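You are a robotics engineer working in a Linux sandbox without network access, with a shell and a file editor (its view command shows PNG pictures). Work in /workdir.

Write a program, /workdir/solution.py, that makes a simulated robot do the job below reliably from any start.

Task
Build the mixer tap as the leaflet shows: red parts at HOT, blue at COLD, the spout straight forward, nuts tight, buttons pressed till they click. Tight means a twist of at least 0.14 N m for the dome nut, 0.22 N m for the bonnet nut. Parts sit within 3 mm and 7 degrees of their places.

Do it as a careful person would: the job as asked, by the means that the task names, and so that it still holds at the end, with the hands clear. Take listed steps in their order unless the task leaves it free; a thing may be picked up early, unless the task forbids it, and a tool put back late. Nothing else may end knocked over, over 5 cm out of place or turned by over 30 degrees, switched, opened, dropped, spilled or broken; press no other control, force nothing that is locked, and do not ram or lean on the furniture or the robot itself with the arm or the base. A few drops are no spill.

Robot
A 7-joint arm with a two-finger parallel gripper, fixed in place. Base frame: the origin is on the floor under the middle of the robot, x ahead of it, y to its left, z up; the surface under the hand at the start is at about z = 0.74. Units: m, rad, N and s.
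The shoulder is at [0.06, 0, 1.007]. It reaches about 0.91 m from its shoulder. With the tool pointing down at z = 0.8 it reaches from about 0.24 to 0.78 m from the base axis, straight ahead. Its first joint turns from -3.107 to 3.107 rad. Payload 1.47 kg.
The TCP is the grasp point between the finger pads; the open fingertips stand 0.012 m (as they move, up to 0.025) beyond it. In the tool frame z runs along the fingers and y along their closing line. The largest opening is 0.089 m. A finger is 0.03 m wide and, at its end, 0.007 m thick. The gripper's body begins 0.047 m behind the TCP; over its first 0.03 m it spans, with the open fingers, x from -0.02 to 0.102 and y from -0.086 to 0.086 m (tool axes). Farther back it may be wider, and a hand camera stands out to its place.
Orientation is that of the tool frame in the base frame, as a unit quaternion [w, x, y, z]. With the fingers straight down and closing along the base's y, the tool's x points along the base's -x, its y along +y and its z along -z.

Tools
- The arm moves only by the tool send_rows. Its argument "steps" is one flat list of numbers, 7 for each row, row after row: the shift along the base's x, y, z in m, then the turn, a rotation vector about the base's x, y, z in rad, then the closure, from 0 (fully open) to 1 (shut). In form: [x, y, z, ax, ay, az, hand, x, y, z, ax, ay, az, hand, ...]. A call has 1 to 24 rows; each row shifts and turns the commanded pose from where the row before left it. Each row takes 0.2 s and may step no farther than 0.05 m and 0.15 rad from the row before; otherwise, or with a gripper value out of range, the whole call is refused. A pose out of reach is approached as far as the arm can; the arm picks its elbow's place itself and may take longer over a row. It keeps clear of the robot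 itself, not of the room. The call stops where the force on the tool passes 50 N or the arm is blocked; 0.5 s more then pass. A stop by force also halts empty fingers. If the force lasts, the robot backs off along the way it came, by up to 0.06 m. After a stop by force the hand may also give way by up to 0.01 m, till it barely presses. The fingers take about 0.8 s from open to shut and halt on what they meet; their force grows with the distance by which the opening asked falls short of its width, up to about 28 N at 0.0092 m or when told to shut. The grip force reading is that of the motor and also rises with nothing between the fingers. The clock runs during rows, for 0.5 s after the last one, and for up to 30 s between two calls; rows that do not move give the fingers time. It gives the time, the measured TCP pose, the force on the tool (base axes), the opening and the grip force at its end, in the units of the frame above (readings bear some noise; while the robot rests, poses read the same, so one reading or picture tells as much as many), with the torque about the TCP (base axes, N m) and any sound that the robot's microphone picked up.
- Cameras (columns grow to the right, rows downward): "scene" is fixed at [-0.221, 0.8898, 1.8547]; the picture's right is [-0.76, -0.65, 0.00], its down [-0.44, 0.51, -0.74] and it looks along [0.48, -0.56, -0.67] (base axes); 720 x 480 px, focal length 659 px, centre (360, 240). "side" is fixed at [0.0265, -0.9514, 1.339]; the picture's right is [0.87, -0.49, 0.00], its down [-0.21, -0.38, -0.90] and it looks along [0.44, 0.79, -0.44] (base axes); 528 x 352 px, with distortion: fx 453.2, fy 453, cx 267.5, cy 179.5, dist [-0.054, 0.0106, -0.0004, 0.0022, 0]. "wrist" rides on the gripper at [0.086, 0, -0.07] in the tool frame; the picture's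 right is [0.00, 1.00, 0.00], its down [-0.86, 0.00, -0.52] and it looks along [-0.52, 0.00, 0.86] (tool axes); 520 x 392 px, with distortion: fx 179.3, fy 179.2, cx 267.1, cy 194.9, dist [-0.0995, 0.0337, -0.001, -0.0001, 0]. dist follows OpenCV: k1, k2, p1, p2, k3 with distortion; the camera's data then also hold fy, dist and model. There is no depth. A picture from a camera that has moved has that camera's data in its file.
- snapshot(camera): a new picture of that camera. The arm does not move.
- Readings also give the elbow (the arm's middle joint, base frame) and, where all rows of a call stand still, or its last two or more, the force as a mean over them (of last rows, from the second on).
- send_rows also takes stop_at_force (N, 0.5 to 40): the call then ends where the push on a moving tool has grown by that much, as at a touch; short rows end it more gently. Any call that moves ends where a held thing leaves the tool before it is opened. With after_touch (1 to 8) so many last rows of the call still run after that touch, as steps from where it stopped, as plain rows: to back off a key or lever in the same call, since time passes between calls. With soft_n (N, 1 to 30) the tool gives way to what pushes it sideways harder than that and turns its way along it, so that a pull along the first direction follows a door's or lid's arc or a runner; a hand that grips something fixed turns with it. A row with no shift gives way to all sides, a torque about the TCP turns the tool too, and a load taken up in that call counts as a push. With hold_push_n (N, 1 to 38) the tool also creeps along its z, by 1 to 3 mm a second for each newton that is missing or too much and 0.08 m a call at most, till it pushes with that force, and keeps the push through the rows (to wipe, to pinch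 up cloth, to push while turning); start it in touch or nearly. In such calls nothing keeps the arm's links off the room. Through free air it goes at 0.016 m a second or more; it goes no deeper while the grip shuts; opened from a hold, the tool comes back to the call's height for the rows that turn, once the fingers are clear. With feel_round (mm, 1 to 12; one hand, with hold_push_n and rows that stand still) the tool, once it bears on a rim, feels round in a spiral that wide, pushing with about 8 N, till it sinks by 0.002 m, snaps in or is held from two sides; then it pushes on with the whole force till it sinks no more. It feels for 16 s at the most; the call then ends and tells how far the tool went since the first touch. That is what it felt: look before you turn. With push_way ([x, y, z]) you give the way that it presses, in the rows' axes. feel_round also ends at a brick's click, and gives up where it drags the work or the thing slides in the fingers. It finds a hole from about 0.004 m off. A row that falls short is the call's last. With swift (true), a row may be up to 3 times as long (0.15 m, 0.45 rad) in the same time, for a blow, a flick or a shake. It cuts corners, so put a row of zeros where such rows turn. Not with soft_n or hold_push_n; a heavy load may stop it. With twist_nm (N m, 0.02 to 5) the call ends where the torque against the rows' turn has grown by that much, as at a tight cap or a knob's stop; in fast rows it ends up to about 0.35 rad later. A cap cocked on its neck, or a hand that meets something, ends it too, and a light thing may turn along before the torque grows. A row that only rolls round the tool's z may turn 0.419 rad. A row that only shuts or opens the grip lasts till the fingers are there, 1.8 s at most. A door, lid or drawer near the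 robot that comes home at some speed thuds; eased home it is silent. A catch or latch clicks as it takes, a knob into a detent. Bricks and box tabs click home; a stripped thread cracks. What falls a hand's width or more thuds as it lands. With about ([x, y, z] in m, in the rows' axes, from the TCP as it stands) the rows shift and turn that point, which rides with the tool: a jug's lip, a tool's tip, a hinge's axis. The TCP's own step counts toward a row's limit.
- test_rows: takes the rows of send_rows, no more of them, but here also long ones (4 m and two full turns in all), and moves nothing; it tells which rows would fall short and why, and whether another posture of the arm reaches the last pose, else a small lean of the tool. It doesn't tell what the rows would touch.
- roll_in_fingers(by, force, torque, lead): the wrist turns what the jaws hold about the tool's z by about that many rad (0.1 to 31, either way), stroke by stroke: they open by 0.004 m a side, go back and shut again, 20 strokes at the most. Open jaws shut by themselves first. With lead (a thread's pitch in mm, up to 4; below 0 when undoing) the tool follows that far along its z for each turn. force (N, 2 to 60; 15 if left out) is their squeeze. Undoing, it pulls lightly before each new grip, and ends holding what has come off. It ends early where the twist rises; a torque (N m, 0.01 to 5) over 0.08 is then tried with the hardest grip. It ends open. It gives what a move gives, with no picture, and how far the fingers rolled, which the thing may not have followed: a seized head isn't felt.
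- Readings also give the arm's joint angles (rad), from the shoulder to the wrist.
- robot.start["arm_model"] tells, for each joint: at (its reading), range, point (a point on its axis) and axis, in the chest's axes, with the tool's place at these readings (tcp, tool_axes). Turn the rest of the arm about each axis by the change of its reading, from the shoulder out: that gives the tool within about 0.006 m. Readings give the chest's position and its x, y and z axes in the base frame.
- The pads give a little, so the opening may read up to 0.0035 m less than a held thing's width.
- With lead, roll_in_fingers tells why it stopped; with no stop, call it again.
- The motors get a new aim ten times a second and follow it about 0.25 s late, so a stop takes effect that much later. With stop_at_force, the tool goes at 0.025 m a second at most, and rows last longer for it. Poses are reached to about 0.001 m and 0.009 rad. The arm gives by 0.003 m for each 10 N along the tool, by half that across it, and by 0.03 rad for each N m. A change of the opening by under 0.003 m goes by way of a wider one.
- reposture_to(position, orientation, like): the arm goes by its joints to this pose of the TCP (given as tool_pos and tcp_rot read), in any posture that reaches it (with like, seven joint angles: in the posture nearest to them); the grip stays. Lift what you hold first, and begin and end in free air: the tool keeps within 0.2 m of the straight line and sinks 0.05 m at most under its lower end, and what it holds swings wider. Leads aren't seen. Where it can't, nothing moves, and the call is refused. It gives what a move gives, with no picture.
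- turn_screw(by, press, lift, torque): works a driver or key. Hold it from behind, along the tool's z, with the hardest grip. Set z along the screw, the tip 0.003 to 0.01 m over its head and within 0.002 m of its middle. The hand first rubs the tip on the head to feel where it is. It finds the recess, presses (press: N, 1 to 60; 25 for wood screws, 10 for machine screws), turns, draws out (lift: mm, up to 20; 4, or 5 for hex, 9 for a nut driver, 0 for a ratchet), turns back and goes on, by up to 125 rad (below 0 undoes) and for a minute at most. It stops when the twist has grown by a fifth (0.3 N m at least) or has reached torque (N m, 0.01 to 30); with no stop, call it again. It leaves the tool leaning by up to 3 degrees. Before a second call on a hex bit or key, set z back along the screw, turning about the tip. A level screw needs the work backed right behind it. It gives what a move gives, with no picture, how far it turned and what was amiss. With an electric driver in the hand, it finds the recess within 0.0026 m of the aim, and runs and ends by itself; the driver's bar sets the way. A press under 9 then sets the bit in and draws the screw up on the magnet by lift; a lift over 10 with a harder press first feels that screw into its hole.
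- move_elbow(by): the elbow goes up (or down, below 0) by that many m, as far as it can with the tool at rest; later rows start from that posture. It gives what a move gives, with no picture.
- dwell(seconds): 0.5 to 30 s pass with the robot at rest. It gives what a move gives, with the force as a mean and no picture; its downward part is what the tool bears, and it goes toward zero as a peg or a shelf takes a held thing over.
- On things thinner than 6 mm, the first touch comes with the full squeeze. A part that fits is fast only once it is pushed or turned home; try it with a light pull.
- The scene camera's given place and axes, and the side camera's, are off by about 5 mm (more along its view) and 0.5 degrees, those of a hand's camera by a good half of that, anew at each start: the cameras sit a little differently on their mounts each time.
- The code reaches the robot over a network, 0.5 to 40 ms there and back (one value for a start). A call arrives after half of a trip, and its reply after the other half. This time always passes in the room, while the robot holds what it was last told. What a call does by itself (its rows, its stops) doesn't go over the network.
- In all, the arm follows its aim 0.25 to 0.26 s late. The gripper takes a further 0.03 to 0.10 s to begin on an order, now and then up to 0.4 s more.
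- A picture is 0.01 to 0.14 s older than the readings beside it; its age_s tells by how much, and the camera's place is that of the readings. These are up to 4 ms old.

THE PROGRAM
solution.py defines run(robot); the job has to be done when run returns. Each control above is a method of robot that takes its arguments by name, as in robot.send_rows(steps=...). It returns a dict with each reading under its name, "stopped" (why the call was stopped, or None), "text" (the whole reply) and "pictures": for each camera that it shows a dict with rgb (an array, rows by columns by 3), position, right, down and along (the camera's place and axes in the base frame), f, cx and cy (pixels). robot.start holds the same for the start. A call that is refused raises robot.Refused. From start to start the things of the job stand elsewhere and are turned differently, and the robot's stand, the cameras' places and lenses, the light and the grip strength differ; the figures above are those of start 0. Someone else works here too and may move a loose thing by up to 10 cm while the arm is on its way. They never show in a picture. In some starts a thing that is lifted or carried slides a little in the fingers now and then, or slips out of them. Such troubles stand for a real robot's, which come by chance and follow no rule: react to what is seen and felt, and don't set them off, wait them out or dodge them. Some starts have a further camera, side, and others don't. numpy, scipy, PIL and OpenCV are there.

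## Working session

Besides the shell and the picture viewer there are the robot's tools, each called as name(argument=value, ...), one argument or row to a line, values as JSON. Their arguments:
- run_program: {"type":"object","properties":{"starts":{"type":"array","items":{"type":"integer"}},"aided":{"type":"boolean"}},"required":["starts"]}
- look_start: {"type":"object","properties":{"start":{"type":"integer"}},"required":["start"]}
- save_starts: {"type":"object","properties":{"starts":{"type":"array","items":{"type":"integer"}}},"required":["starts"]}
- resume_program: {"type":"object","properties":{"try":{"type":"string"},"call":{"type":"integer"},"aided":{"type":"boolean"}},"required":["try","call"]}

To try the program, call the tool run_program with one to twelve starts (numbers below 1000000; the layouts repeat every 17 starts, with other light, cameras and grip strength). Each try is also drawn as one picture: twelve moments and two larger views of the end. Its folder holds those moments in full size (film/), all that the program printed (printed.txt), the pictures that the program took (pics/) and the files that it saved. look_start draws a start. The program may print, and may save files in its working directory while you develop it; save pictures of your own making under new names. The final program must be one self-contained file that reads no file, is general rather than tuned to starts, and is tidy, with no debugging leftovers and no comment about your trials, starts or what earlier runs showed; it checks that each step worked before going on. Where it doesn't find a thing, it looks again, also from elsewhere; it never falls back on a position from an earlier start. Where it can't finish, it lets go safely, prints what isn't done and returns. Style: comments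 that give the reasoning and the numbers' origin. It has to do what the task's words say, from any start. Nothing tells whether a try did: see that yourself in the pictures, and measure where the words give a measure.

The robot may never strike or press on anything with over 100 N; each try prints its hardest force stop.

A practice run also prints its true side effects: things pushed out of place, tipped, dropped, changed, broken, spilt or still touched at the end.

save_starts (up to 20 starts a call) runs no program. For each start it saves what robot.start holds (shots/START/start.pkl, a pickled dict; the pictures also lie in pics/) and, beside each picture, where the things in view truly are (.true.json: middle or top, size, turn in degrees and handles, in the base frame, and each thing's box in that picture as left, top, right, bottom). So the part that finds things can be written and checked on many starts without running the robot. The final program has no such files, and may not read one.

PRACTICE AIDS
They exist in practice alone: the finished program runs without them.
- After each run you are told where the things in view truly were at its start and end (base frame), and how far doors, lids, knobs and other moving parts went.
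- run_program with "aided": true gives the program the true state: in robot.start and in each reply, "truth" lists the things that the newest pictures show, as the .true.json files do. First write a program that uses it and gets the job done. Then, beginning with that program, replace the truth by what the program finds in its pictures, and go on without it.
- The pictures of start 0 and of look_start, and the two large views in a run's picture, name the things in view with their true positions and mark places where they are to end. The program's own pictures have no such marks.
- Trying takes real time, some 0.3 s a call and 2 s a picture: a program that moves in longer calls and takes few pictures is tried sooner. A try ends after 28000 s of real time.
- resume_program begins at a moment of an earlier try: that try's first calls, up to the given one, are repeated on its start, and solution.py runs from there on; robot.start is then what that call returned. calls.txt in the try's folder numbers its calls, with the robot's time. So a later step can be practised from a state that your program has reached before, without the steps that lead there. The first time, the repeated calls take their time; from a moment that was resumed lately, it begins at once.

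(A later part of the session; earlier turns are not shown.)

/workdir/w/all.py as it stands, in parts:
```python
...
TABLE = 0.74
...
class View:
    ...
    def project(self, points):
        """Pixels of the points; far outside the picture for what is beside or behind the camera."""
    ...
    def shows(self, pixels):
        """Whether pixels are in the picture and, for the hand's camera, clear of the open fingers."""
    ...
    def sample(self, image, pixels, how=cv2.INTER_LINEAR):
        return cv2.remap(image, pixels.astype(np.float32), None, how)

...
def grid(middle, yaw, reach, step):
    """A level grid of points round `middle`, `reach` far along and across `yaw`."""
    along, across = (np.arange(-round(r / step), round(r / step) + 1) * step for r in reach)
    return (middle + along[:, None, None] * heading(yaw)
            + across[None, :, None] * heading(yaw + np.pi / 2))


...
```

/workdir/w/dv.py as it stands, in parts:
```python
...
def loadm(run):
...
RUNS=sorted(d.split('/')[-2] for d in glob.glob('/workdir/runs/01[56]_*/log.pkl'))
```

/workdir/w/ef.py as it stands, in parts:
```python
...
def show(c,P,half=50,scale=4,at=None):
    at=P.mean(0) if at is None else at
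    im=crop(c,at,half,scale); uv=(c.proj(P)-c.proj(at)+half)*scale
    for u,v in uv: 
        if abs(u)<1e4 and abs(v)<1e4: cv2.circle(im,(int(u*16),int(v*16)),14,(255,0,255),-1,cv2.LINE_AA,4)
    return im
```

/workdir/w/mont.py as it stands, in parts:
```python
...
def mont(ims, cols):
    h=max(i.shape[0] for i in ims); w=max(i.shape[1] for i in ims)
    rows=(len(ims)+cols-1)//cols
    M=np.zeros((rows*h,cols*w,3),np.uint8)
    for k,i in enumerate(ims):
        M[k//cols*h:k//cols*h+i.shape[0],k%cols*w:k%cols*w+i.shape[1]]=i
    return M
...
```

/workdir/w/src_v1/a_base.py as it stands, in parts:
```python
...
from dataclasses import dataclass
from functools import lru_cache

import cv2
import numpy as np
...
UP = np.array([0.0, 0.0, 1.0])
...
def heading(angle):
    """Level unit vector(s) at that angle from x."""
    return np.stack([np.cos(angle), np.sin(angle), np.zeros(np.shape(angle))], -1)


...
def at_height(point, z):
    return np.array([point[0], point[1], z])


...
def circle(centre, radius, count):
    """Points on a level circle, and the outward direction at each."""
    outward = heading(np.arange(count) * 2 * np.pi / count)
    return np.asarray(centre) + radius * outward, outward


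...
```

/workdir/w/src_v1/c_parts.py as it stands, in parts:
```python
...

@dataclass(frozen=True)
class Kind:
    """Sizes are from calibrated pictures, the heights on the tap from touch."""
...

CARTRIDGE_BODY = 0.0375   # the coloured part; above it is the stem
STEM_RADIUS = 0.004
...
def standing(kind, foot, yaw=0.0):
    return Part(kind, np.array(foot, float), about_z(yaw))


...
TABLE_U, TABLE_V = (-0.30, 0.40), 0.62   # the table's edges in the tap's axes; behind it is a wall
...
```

View /tmp/a.png

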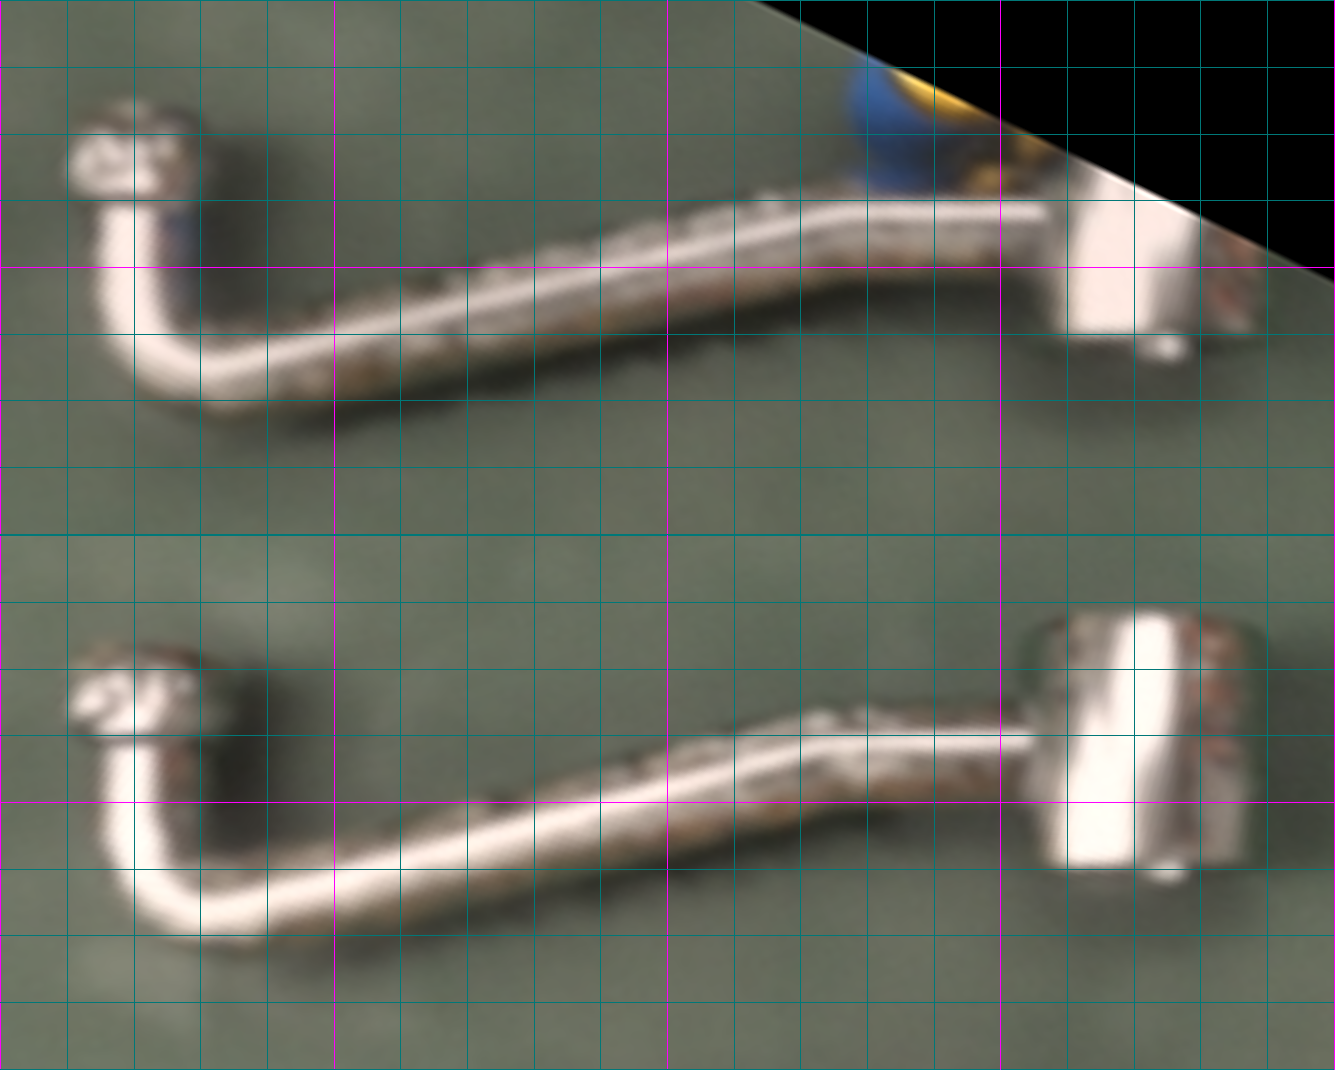

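```bash
cd /workdir/w; python3 - <<'E'
s=open('src/c_parts.py').read()
old=s[s.index('@dataclass(frozen=True)\nclass Kind'):s.index('CARTRIDGE_BODY = 0.0375')]
new='''def lathe(*profile, x=0):
    """Points on a round piece, from pairs of radius and height in mm."""
    return 0.001 * np.vstack([circle((x, 0, z), radius, 48)[0] for radius, z in profile])


def lobes(z, first=0, last=360):
    """Points on a handle's outline at that height in mm, between two angles in degrees."""
    angles = np.radians(np.arange(first, last + 1, 5))
    return 0.001 * (heading(angles) * (19 + 6 * np.cos(3 * angles))[:, None] + z * UP)


def tube(radius, *line):
    """The straight pieces of a tube along a line of (x, z) in mm."""
    line = np.insert(np.array(line, float), 1, 0, axis=1)
    steps = np.diff(line, axis=0)
    ways = np.diff(np.cumsum(np.pad(steps / np.linalg.norm(steps, axis=1)[:, None], ((1, 1), (0, 0))), 0), 0, 0)
    rings = []
    for point, way in zip(line, np.gradient(line, np.cumsum([0, *np.linalg.norm(steps, axis=1)]), axis=0)):
        rings.append(0.001 * point + Rot.from_euler("y", np.arctan2(way[0], way[2])).apply(lathe((radius, 0))))
    return [np.vstack(pair) for pair in zip(rings, rings[1:])]


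def cuboid(*spans):
    return 0.001 * np.array(list(product(*spans)), float)


@dataclass(frozen=True, eq=False)
class Kind:
    """Sizes are from calibrated pictures, the heights on the tap from touch."""
    name: str
    radius: float
    height: float
    pieces: list        # (colour, points) of the convex pieces that it is made of
    top_rims: list = ()
    foot_rims: list = ()
    width: float = 0    # between the pads when it is held
    tips: float = 0     # height of the fingertips over its foot when it is held
    catch: float = 0    # its foot goes no lower than this on the tap unless it is well centred
    rest: float = 0     # where its foot comes to rest on the tap (a nut: on the start of its thread)
    push: float = 0     # enough to slide it on, too little to cock it in the fingers

    def __str__(self):
        return self.name


STEM_TOP = 0.882
RING = Kind(
    "bearing ring", 0.0185, 0.010, [("grey", lathe((18.5, 0), (18.5, 10))), ("table", lathe((8, 5)))],
    [lathe((18.5, 10)), lathe((11.3, 10))], [lathe((18.5, 0)), lathe((11.3, 0))],
    width=0.037, tips=0.002, catch=0.859, rest=0.816, push=3)
SPOUT = Kind(
    "spout", 0.0183, 0.034,
    [("mirror", lathe((18.3, 0), (18.3, 34))), ("chrome", lathe((18.3, 34))), ("mirror", lathe((11.3, 34))),
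     ("mirror", lathe((10.5, 0), (10.5, 13), x=150)),
     *[("chrome", piece) for piece in tube(8, (17, 17), (45, 17), (136, 39), (146, 36), (150, 27), (150, 12))]],
    [lathe((18.3, 34)), lathe((11.3, 34))], [lathe((11.3, 0))],
    width=0.016, tips=0.007, catch=0.859, rest=0.826, push=5)
DOME = Kind(
    "dome nut", 0.016, 0.021,
    [("mirror", lathe((16, 0), (16, 14))), ("chrome", lathe((16, 14), (13.5, 17.3), (9, 19.7), (3, 21)))],
    [], [lathe((16, 0)), lathe((6.6, 0))],
    width=0.032, tips=0.006, catch=0.872, rest=0.8696, push=4)
CARTRIDGES = [Kind(
    f"{colour} cartridge", 0.0108, 0.074,
    [(colour, lathe((10.8, 0), (10.8, 33))), ("brass", lathe((10.8, 33), (10.8, 37.5))),
     ("brass", lathe((4, 37.5), (4, 74)))], [lathe((10.8, 37.5)), lathe((4, 74))], [],
    width=0.008, tips=0.050, catch=0.833, rest=0.808, push=5) for colour in ("red", "blue")]
BONNET = Kind(
    "bonnet nut", 0.0194, 0.026, [("brass", lathe((19.4, 0), (19.4, 25), (18.7, 26)))],
    [lathe((18.7, 26)), lathe((5.1, 26))], [lathe((19.4, 0)), lathe((15.3, 0))],
    width=0.0385, tips=0.008, catch=0.833, rest=0.8284, push=5)
BELL = Kind(
    "bell cover", 0.0245, 0.030,
    [("mirror", lathe((24.5, 0), (24.5, 26))), ("chrome", lathe((24.5, 26), (22.3, 29), (5.3, 30)))],
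    [lathe((22.3, 29)), lathe((5.3, 30))], [lathe((24.5, 0)), lathe((20.5, 0))],
    width=0.049, tips=0.008, catch=0.850, rest=0.824, push=5)
HANDLE = Kind(
    "handle", 0.0255, 0.020,
    [("grey", np.vstack([lobes(z, wing - 60, wing + 60) for z in (0, 20)] + [lathe((1, 0), (1, 20))]))
     for wing in (0, 120, 240)], [lobes(20), lathe((4.4, 20))], [lobes(0), lathe((4.4, 0))],
    width=0.0427, tips=0.004, catch=STEM_TOP, rest=0.854, push=9)
BUTTONS = [Kind(
    f"{colour} button", 0.009, 0.012, [(colour, lathe((9, 0), (9, 10.5), (7.5, 12)))], [], [lathe((4.2, 0))],
    width=0.018, tips=0.003, catch=STEM_TOP, rest=0.8745, push=6) for colour in ("red", "blue")]
# Not parts of the tap, but in the way: the wooden block, and the leaflet from its lower edge.
BLOCK = Kind("wooden block", 0.065, 0.022, [("wood", cuboid((-60, 60), (-25, 25), (0, 22)))])
LEAFLET = Kind("leaflet", 0.21, 0.265,
               [("paper", np.vstack([cuboid([x], (-210, 210), [z]) for x, z in ((0, 0), (158, 265))]))])

'''
new=new.replace('''    ways = np.diff(np.cumsum(np.pad(steps / np.linalg.norm(steps, axis=1)[:, None], ((1, 1), (0, 0))), 0), 0, 0)\n''','')
s=s.replace(old,new)
open('src/c_parts.py','w').write(s)
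s=open('src/a_base.py').read()
s=s.replace('from functools import lru_cache\n','from functools import lru_cache\nfrom itertools import product\n')
open('src/a_base.py','w').write(s)
E
cat > tp.py <<'E'
# truth -> Part (offline)
from dv import *
def part_of(t,view):
    n=t['name']; c=np.array(t['centre']); y=np.radians(t['yaw']); z=t['foot_top_z'][0]
    if z>.745 or z<.7 or 'body' in n or 'board' in n: return None
    if 'leaf' in n: y+=np.pi/2; return standing(LEAFLET,at_height(c-.101*heading(y),.74),y)
    if 'block' in n: return standing(BLOCK,at_height(c,.74),y+(0 if t['size'][0]>t['size'][1] else np.pi/2))
    if t['tilt']>10: return None
    if 'spout' in n: return standing(SPOUT,at_height(c+.0712*heading(y+np.pi/2),.74),y-np.pi/2)
    if 'handle' in n: return standing(HANDLE,at_height(c-.005*heading(y),.74),y)
    k={'bear':RING,'dome':DOME,'valv':CARTRIDGES,'bonn':BONNET,'bell':BELL,'inde':BUTTONS}.get(n[:4])
    if isinstance(k,list):
        rgb=view.sample(view.rgb,view.project(at_height(c,.755)+np.random.default_rng(0).uniform(-.012,.012,(20,20,3)))).reshape(-1,3)+10
        red=((rgb[:,0]>1.7*rgb[:,1])).sum(); blue=((rgb[:,2]>1.3*rgb[:,0])&(rgb[:,2]>1.1*rgb[:,1])).sum()
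        if max(red,blue)<8: return None
        k=k[0] if red>blue else k[1]
    return standing(k,at_height(c,.74)) if k else None
E
cat > st.py <<'E'
from tp import *
from collections import defaultdict
D=defaultdict(list)
for r in RUNS:
    V,tap=loadm(r); T=[]
    for v in V[4:13]:
        P=grid(tap.point(0.03,0,.74),tap.yaw,(.3,.58),.01).reshape(-1,3); px=v.project(P); px=px[v.shows(px)&(np.linalg.norm(P-v.eye,axis=1)<.45)]
        L=np.log(cv2.GaussianBlur(v.rgb,(0,0),.6)+4); F=np.dstack([L[...,0]-L[...,1],L[...,2]-L[...,1],L[...,1]])
        f=v.sample(F,px[None])[0]; f=f[(f[:,0]<0)&(f[:,1]<0)]; m=np.median(f,0); T.append(m); F-=m
        M=np.zeros(v.rgb.shape[:2],np.uint8); 
        for t in v.truth:
            p=part_of(t,v)
            if p is None or not v.shows(v.project(p.foot)) or np.linalg.norm(v.eye-p.foot)>.42: continue
            lab=np.zeros(v.rgb.shape[:2],np.uint8)
            for i,(c,cl) in enumerate(p.kind.pieces):
                q=v.project(p.point(cl))
                if np.abs(q).max()>2000: continue
                cv2.fillConvexPoly(lab,cv2.convexHull(np.int32(q*16)),i+1,8,4)
            for i,(c,cl) in enumerate(p.kind.pieces):
                k=cv2.erode(np.uint8(lab==i+1),np.ones((3,3)))>0; k[216:]=0
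                if p.kind is LEAFLET: k&=np.random.rand(*k.shape)<.02
                D[p.kind.name.split()[-1]+' '+c].append(F[k])
            if p.kind not in(LEAFLET,):
                k=(cv2.dilate(lab,np.ones((15,15)))>0)&(cv2.dilate(lab,np.ones((5,5)))==0); k[216:]=0
                D['around'].append(F[k][::5])
    T=np.array(T); print(r,np.median(T,0).round(2),T.std(0).round(3))
ims=[]
for k,f in sorted(D.items()):
    f=np.vstack(f); print(k,len(f),np.percentile(f,[10,50,90],axis=0).T.round(2).tolist())
    H=np.histogram2d(f[:,1],f[:,0],300,[[-1.8,1.2],[-1.2,1.8]])[0]; im=cv2.applyColorMap(np.uint8(255*(H/max(H.max(),1))**.35),cv2.COLORMAP_INFERNO)
    cv2.line(im,(120,0),(120,300),(0,120,0)); cv2.line(im,(0,180),(300,180),(0,120,0)); cv2.putText(im,k,(3,14),0,.5,(255,255,255)); ims.append(im)
cv2.imwrite('/tmp/a.png',mont(ims,5))
E
python3 st.py
```

```text
015_start0 [-0.1  -0.13  4.84] [0.003 0.001 0.109]
015_start13 [-0.16 -0.06  4.7 ] [0.004 0.001 0.104]
015_start2 [-0.14 -0.14  4.77] [0.004 0.002 0.082]
016_start18 [-0.07 -0.16  4.67] [0.003 0.002 0.089]
016_start20 [-0.09 -0.2   4.58] [0.004 0.002 0.097]
016_start21 [-0.1  -0.21  4.87] [0.003 0.002 0.079]
016_start22 [-0.15 -0.11  4.74] [0.004 0.003 0.084]
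016_start23 [-0.11 -0.15  4.69] [0.004 0.001 0.095]
016_start24 [-0.07 -0.18  4.92] [0.003 0.002 0.081]
016_start25 [-0.17 -0.05  4.73] [0.004 0.002 0.101]
016_start26 [-0.13 -0.15  4.69] [0.004 0.002 0.074]
016_start27 [-0.09 -0.16  4.68] [0.003 0.002 0.107]
016_start28 [-0.13 -0.16  4.75] [0.005 0.004 0.098]
016_start29 [-0.16 -0.11  4.83] [0.006 0.004 0.101]
016_start32 [-0.14 -0.11  4.7 ] [0.004 0.003 0.067]
around 79178 [[-0.02, 0.01, 0.04], [-0.01, 0.01, 0.02], [-0.28, -0.07, 0.07]]
block wood 103675 [[0.29, 0.35, 0.4], [-0.29, -0.22, -0.09], [-0.45, 0.29, 0.44]]
button blue 3128 [[-0.56, -0.4, -0.23], [0.5, 0.59, 0.65], [-0.3, 0.1, 0.28]]
button red 4116 [[0.82, 1.13, 1.36], [-0.05, 0.01, 0.07], [-0.89, -0.41, -0.06]]
cartridge blue 3144 [[-0.67, -0.51, -0.15], [0.35, 0.61, 0.68], [-0.98, -0.51, -0.24]]
cartridge brass 8008 [[0.22, 0.36, 0.46], [-1.25, -0.74, -0.3], [-0.61, -0.23, 0.48]]
cartridge red 2328 [[0.72, 1.2, 1.47], [-0.23, -0.1, -0.05], [-1.43, -1.04, -0.72]]
cover chrome 45637 [[0.1, 0.14, 0.17], [0.04, 0.09, 0.14], [-0.28, 0.34, 0.77]]
cover mirror 6460 [[-0.09, -0.04, 0.03], [-0.07, -0.03, 0.01], [-0.7, -0.43, -0.21]]
handle grey 34320 [[0.04, 0.12, 0.14], [0.03, 0.11, 0.13], [-1.15, -0.45, 0.29]]Traceback (most recent call last):
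  File "/workdir/w/st.py", line 29, in <module>
    f=np.vstack(f); print(k,len(f),np.percentile(f,[10,50,90],axis=0).T.round(2).tolist())
                                   ~~~~~~~~~~~~~^^^^^^^^^^^^^^^^^^^^^
    return _quantile_unchecked(
        a, q, axis, out, overwrite_input, method, keepdims, weights)
    return _ureduce(a,
                    func=_quantile_ureduce_func,
    ...<5 lines>...
                    overwrite_input=overwrite_input,
                    method=method)
    r = func(a, **kwargs)
    result = _quantile(arr,
                       quantiles=q,
    ...<2 lines>...
                       out=out,
                       weights=wgt)
    slices_having_nans = np.isnan(arr[-1, ...])
                                  ~~~^^^^^^^^^
IndexError: index -1 is out of bounds for axis 0 with size 0
```

View /tmp/a.png

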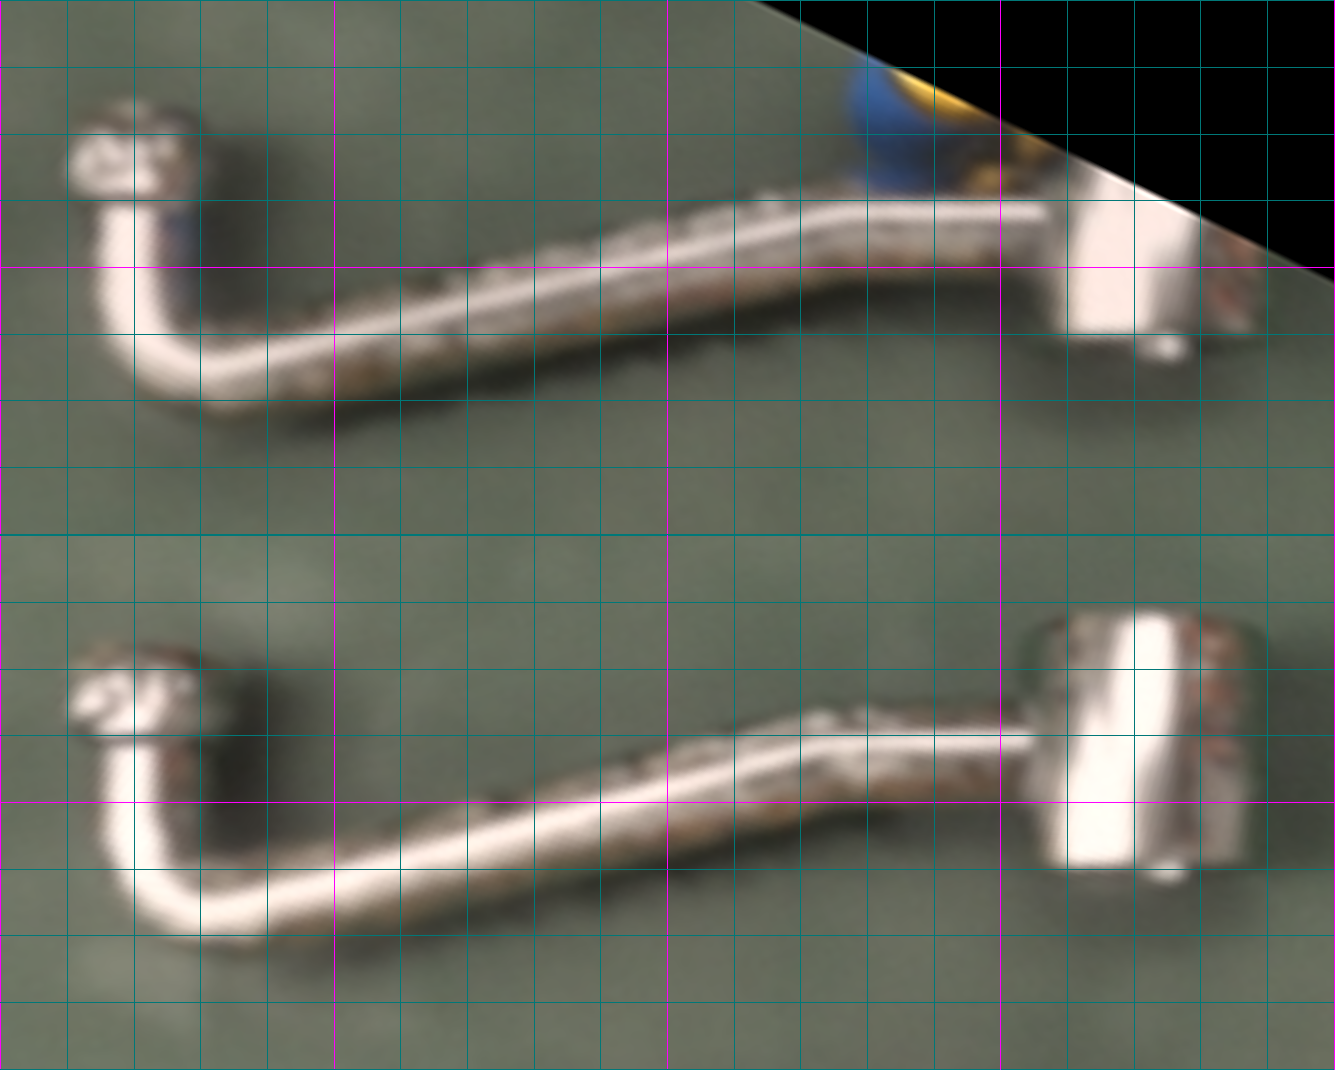

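```bash
cd /workdir/w; sed -i 's/    f=np.vstack(f); print/    f=np.vstack(f)\n    if not len(f): continue\n    print/; s/\[\[-1.8,1.2\],\[-1.2,1.8\]\]/[[-1.2,.8],[-.8,1.2]]/' st.py; python3 st.py | tail -19
```

```text
016_start29 [-0.16 -0.11  4.83] [0.006 0.004 0.101]
016_start32 [-0.14 -0.11  4.7 ] [0.004 0.003 0.067]
around 79178 [[-0.02, 0.01, 0.04], [-0.01, 0.01, 0.02], [-0.28, -0.07, 0.07]]
block wood 103675 [[0.29, 0.35, 0.4], [-0.29, -0.22, -0.09], [-0.45, 0.29, 0.44]]
button blue 3128 [[-0.56, -0.4, -0.23], [0.5, 0.59, 0.65], [-0.3, 0.1, 0.28]]
button red 4116 [[0.82, 1.13, 1.36], [-0.05, 0.01, 0.07], [-0.89, -0.41, -0.06]]
cartridge blue 3144 [[-0.67, -0.51, -0.15], [0.35, 0.61, 0.68], [-0.98, -0.51, -0.24]]
cartridge brass 8008 [[0.22, 0.36, 0.46], [-1.25, -0.74, -0.3], [-0.61, -0.23, 0.48]]
cartridge red 2328 [[0.72, 1.2, 1.47], [-0.23, -0.1, -0.05], [-1.43, -1.04, -0.72]]
cover chrome 45637 [[0.1, 0.14, 0.17], [0.04, 0.09, 0.14], [-0.28, 0.34, 0.77]]
cover mirror 6460 [[-0.09, -0.04, 0.03], [-0.07, -0.03, 0.01], [-0.7, -0.43, -0.21]]
handle grey 34320 [[0.04, 0.12, 0.14], [0.03, 0.11, 0.13], [-1.15, -0.45, 0.29]]
nut brass 35463 [[0.13, 0.33, 0.41], [-1.01, -0.76, -0.02], [-0.75, 0.22, 0.74]]
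nut chrome 6187 [[0.1, 0.14, 0.17], [0.05, 0.1, 0.15], [-0.11, 0.5, 0.79]]
nut mirror 333 [[-0.03, 0.02, 0.11], [-0.04, -0.01, 0.03], [-0.62, -0.42, -0.23]]
ring grey 9161 [[0.1, 0.14, 0.16], [0.05, 0.11, 0.15], [0.27, 0.68, 0.83]]
ring table 1798 [[0.03, 0.05, 0.08], [0.0, 0.02, 0.04], [-0.44, -0.31, -0.16]]
spout chrome 26900 [[0.08, 0.13, 0.16], [0.02, 0.08, 0.14], [-0.2, 0.32, 0.68]]
spout mirror 7278 [[-0.07, 0.04, 0.13], [-0.06, 0.01, 0.11], [-1.19, -0.5, 0.11]]
```

View /tmp/a.png

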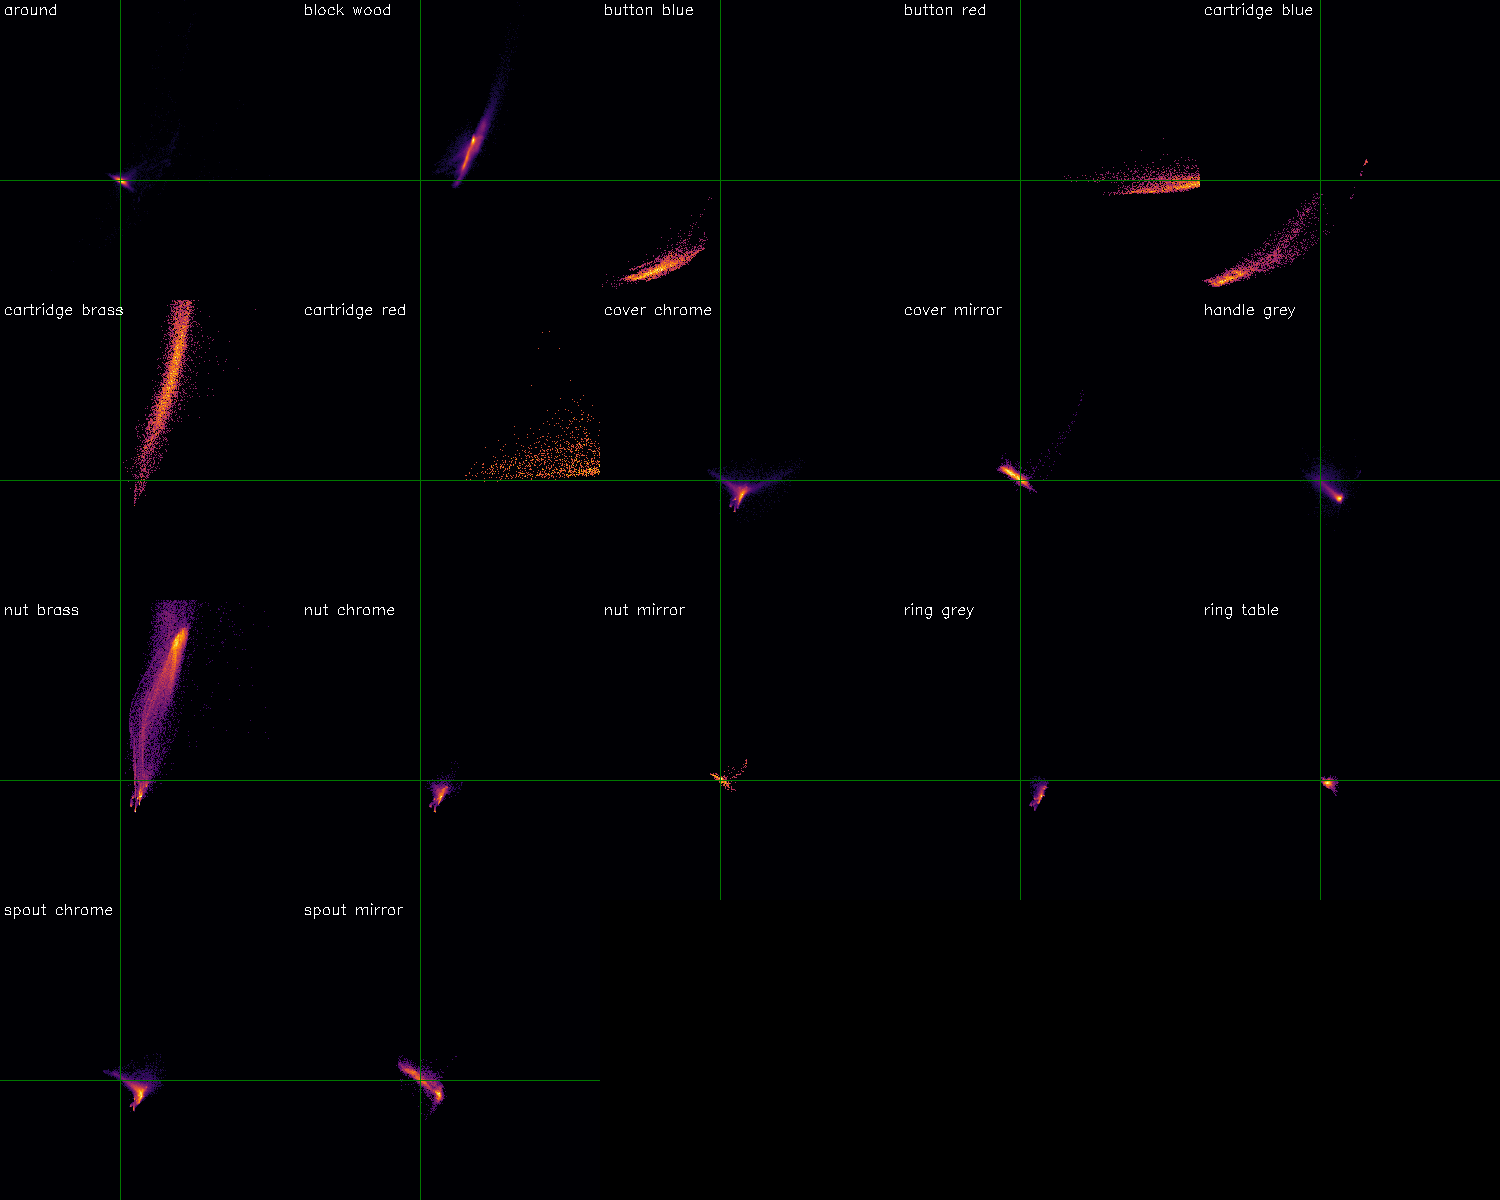

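```bash
cd /workdir/w; cat > src/d_see.py <<'E'
# ---------------------------------------------------------------------------------------------
# Finding the parts
# ---------------------------------------------------------------------------------------------

# Mean and spread of log(red / green), log(blue / green) and log(green), each less the table's own
# nearby, which takes out the light and the camera's cast. Measured on the things themselves.
COLOURS = {
    "table": ((0.0, 0.0, -0.1), (0.035, 0.035, 0.22)),
    "black": ((0.11, 0.10, -0.5), (0.06, 0.06, 0.6)),
    "white": ((0.14, 0.11, 0.6), (0.04, 0.05, 0.25)),
    "chrome": ((0.14, 0.09, 0.3), (0.06, 0.07, 0.5)),
    "brass": ((0.32, -0.7, 0.0), (0.13, 0.35, 0.8)),
    "wood": ((0.35, -0.25, 0.1), (0.06, 0.12, 0.5)),
    "red": ((1.1, -0.05, -0.7), (0.3, 0.13, 0.6)),
    "blue": ((-0.43, 0.55, -0.2), (0.22, 0.17, 0.6)),
}
CELL = 0.002
CHART_LEVEL = TABLE + 0.015   # half way up most parts, so that the views agree on where they are


class Chart:
    """A picture redrawn as the table from above, as votes for each colour.

    A vote is positive where the colour shows, negative where bare table does, and nil where the
    table is hidden. Near and steep parts of the view count most, as they have the most pixels.
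    """

    def __init__(self, view, tap):
        self.tap, self.eye = tap, view.eye
        points = grid(tap.point(np.mean(TABLE_U), 0, CHART_LEVEL), tap.yaw,
                      (np.ptp(TABLE_U) / 2 + 0.2, TABLE_V + 0.2), CELL)
        self.corner = tap.local(points[0, 0])[:2]
        pixels = view.project(points)
        density = (view.eye[2] - TABLE) * 0.31 ** 2 / np.linalg.norm(points - view.eye, axis=2) ** 3
        table = np.array([tap.point(u, v, TABLE) for u in TABLE_U for v in (-TABLE_V, TABLE_V)])
        on_table = cv2.erode(self.fill(np.zeros(density.shape, np.uint8), table, 1), np.ones((13, 13)))
        self.weight = np.float32(np.minimum(density, 1.5) * (density > 0.2) * view.shows(pixels) * on_table)

        red, green, blue = cv2.split(np.log(cv2.GaussianBlur(view.sample(view.rgb, pixels), (0, 0), 0.6) + 4))
        tones = np.dstack([red - green, blue - green, green])
        bare = np.float32((self.weight > 0) & (tones[..., 0] < -0.02) & (tones[..., 1] < 0))
        for _ in range(3):   # the table's own tone nearby, ever more strictly from bare table alone
            local = cv2.blur(np.dstack([tones * bare[..., None], bare]), (61, 61))
            relative = tones - local[..., :3] / (local[..., 3:] + 1e-6)
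            bare = self.likeness(relative, "table") * (self.weight > 0)
        self.votes = {"table": bare - 0.7, "mirror": 0.6 - 0.8 * bare, "any": 1 - 2 * bare}
        for colour in COLOURS.keys() - {"table"}:
            self.votes[colour] = (1.3 * self.likeness(relative, colour) - 0.3) * (1 - bare) - bare

    @staticmethod
    def likeness(tones, colour):
        """From 1 at the colour's mean, by a half at two spreads from it, to 0."""
        mean, spread = np.float32(COLOURS[colour])
        return 1 / (1 + (np.square((tones - mean) / spread).sum(-1) / 4) ** 2)

    def shadow(self, points):
        """Where the points show in the chart, as column and row."""
        drop = np.maximum(self.eye[2] - points[..., 2:], 0.02)
        seen = self.eye + (points - self.eye) * (self.eye[2] - CHART_LEVEL) / drop
        return ((self.tap.local(seen)[..., :2] - self.corner) / CELL)[..., ::-1]

    def fill(self, image, points, value, origin=0):
        hull = cv2.convexHull(np.int32(np.round(16 * (self.shadow(points) - origin))))
        return cv2.fillConvexPoly(image, hull, value, cv2.LINE_8, 4)

    def cover(self, clouds, margin):
        """Takes the votes away from where known things show."""
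        hidden = np.zeros(self.weight.shape, np.uint8)
        for points in clouds:
            self.fill(hidden, points, 1)
        self.weight[cv2.dilate(hidden, np.ones((2 * margin + 1,) * 2)) > 0] = 0

    def match(self, pieces, reach):
        """Votes for these pieces, and the most there could be, for shifts of up to `reach` cells."""
        shadow = self.shadow(np.vstack([points for _, points in pieces]))
        low = np.maximum(np.floor(shadow.min(0)), reach).astype(int)
        high = np.minimum(np.ceil(shadow.max(0)) + 1, np.array(self.weight.shape[::-1]) - reach).astype(int)
        window = np.s_[low[1] - reach:high[1] + reach, low[0] - reach:high[0] + reach]
        result = np.zeros((2, 2 * reach + 1, 2 * reach + 1), np.float32)
        if (high <= low).any() or not self.weight[window].any():
            return result
        colours = list(dict.fromkeys(colour for colour, _ in pieces))
        labels = np.zeros((high - low)[::-1], np.uint8)
        for colour, points in pieces:
            self.fill(labels, points, 1 + colours.index(colour), low)
        for label, colour in enumerate(colours, 1):
            result[0] += cv2.matchTemplate(self.votes[colour][window] * self.weight[window],
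                                           np.float32(labels == label), cv2.TM_CCORR)
        result[1] = cv2.matchTemplate(self.weight[window], np.float32(labels > 0), cv2.TM_CCORR)
        return result
E
python3 - <<'E'
s=open('/workdir/w/src/c_parts.py').read()
s=s.replace('[("grey", lathe((18.5','[("white", lathe((18.5').replace('[("grey", np.vstack','[("black", np.vstack').replace('"paper"','"any"')
open('/workdir/w/src/c_parts.py','w').write(s)
E
cat > m1.py <<'E'
from tp import *
import time
ims=[]
for r in RUNS[::2]:
    V,tap=loadm(r); t0=time.time()
    C=[Chart(v,tap) for v in V[:13]]; print(time.time()-t0)
    W=sum(c.weight for c in C); O=sum(c.weight*(c.votes['any']+1)/2 for c in C)/(W+1e-3)
    im=np.uint8(255*np.dstack([O,O,np.where(W>0,O,.4)])); ims.append(cv2.resize(im[90:-90,90:-90][::-1,::-1],None,fx=.8,fy=.8,interpolation=cv2.INTER_AREA))
cv2.imwrite('/tmp/a.png',mont(ims,3))
E
python3 m1.py
```

```text
3.2666029930114746
3.075209617614746
2.5613512992858887
2.881300210952759
2.5040667057037354
2.987536907196045
2.922741651535034
2.8351330757141113
```

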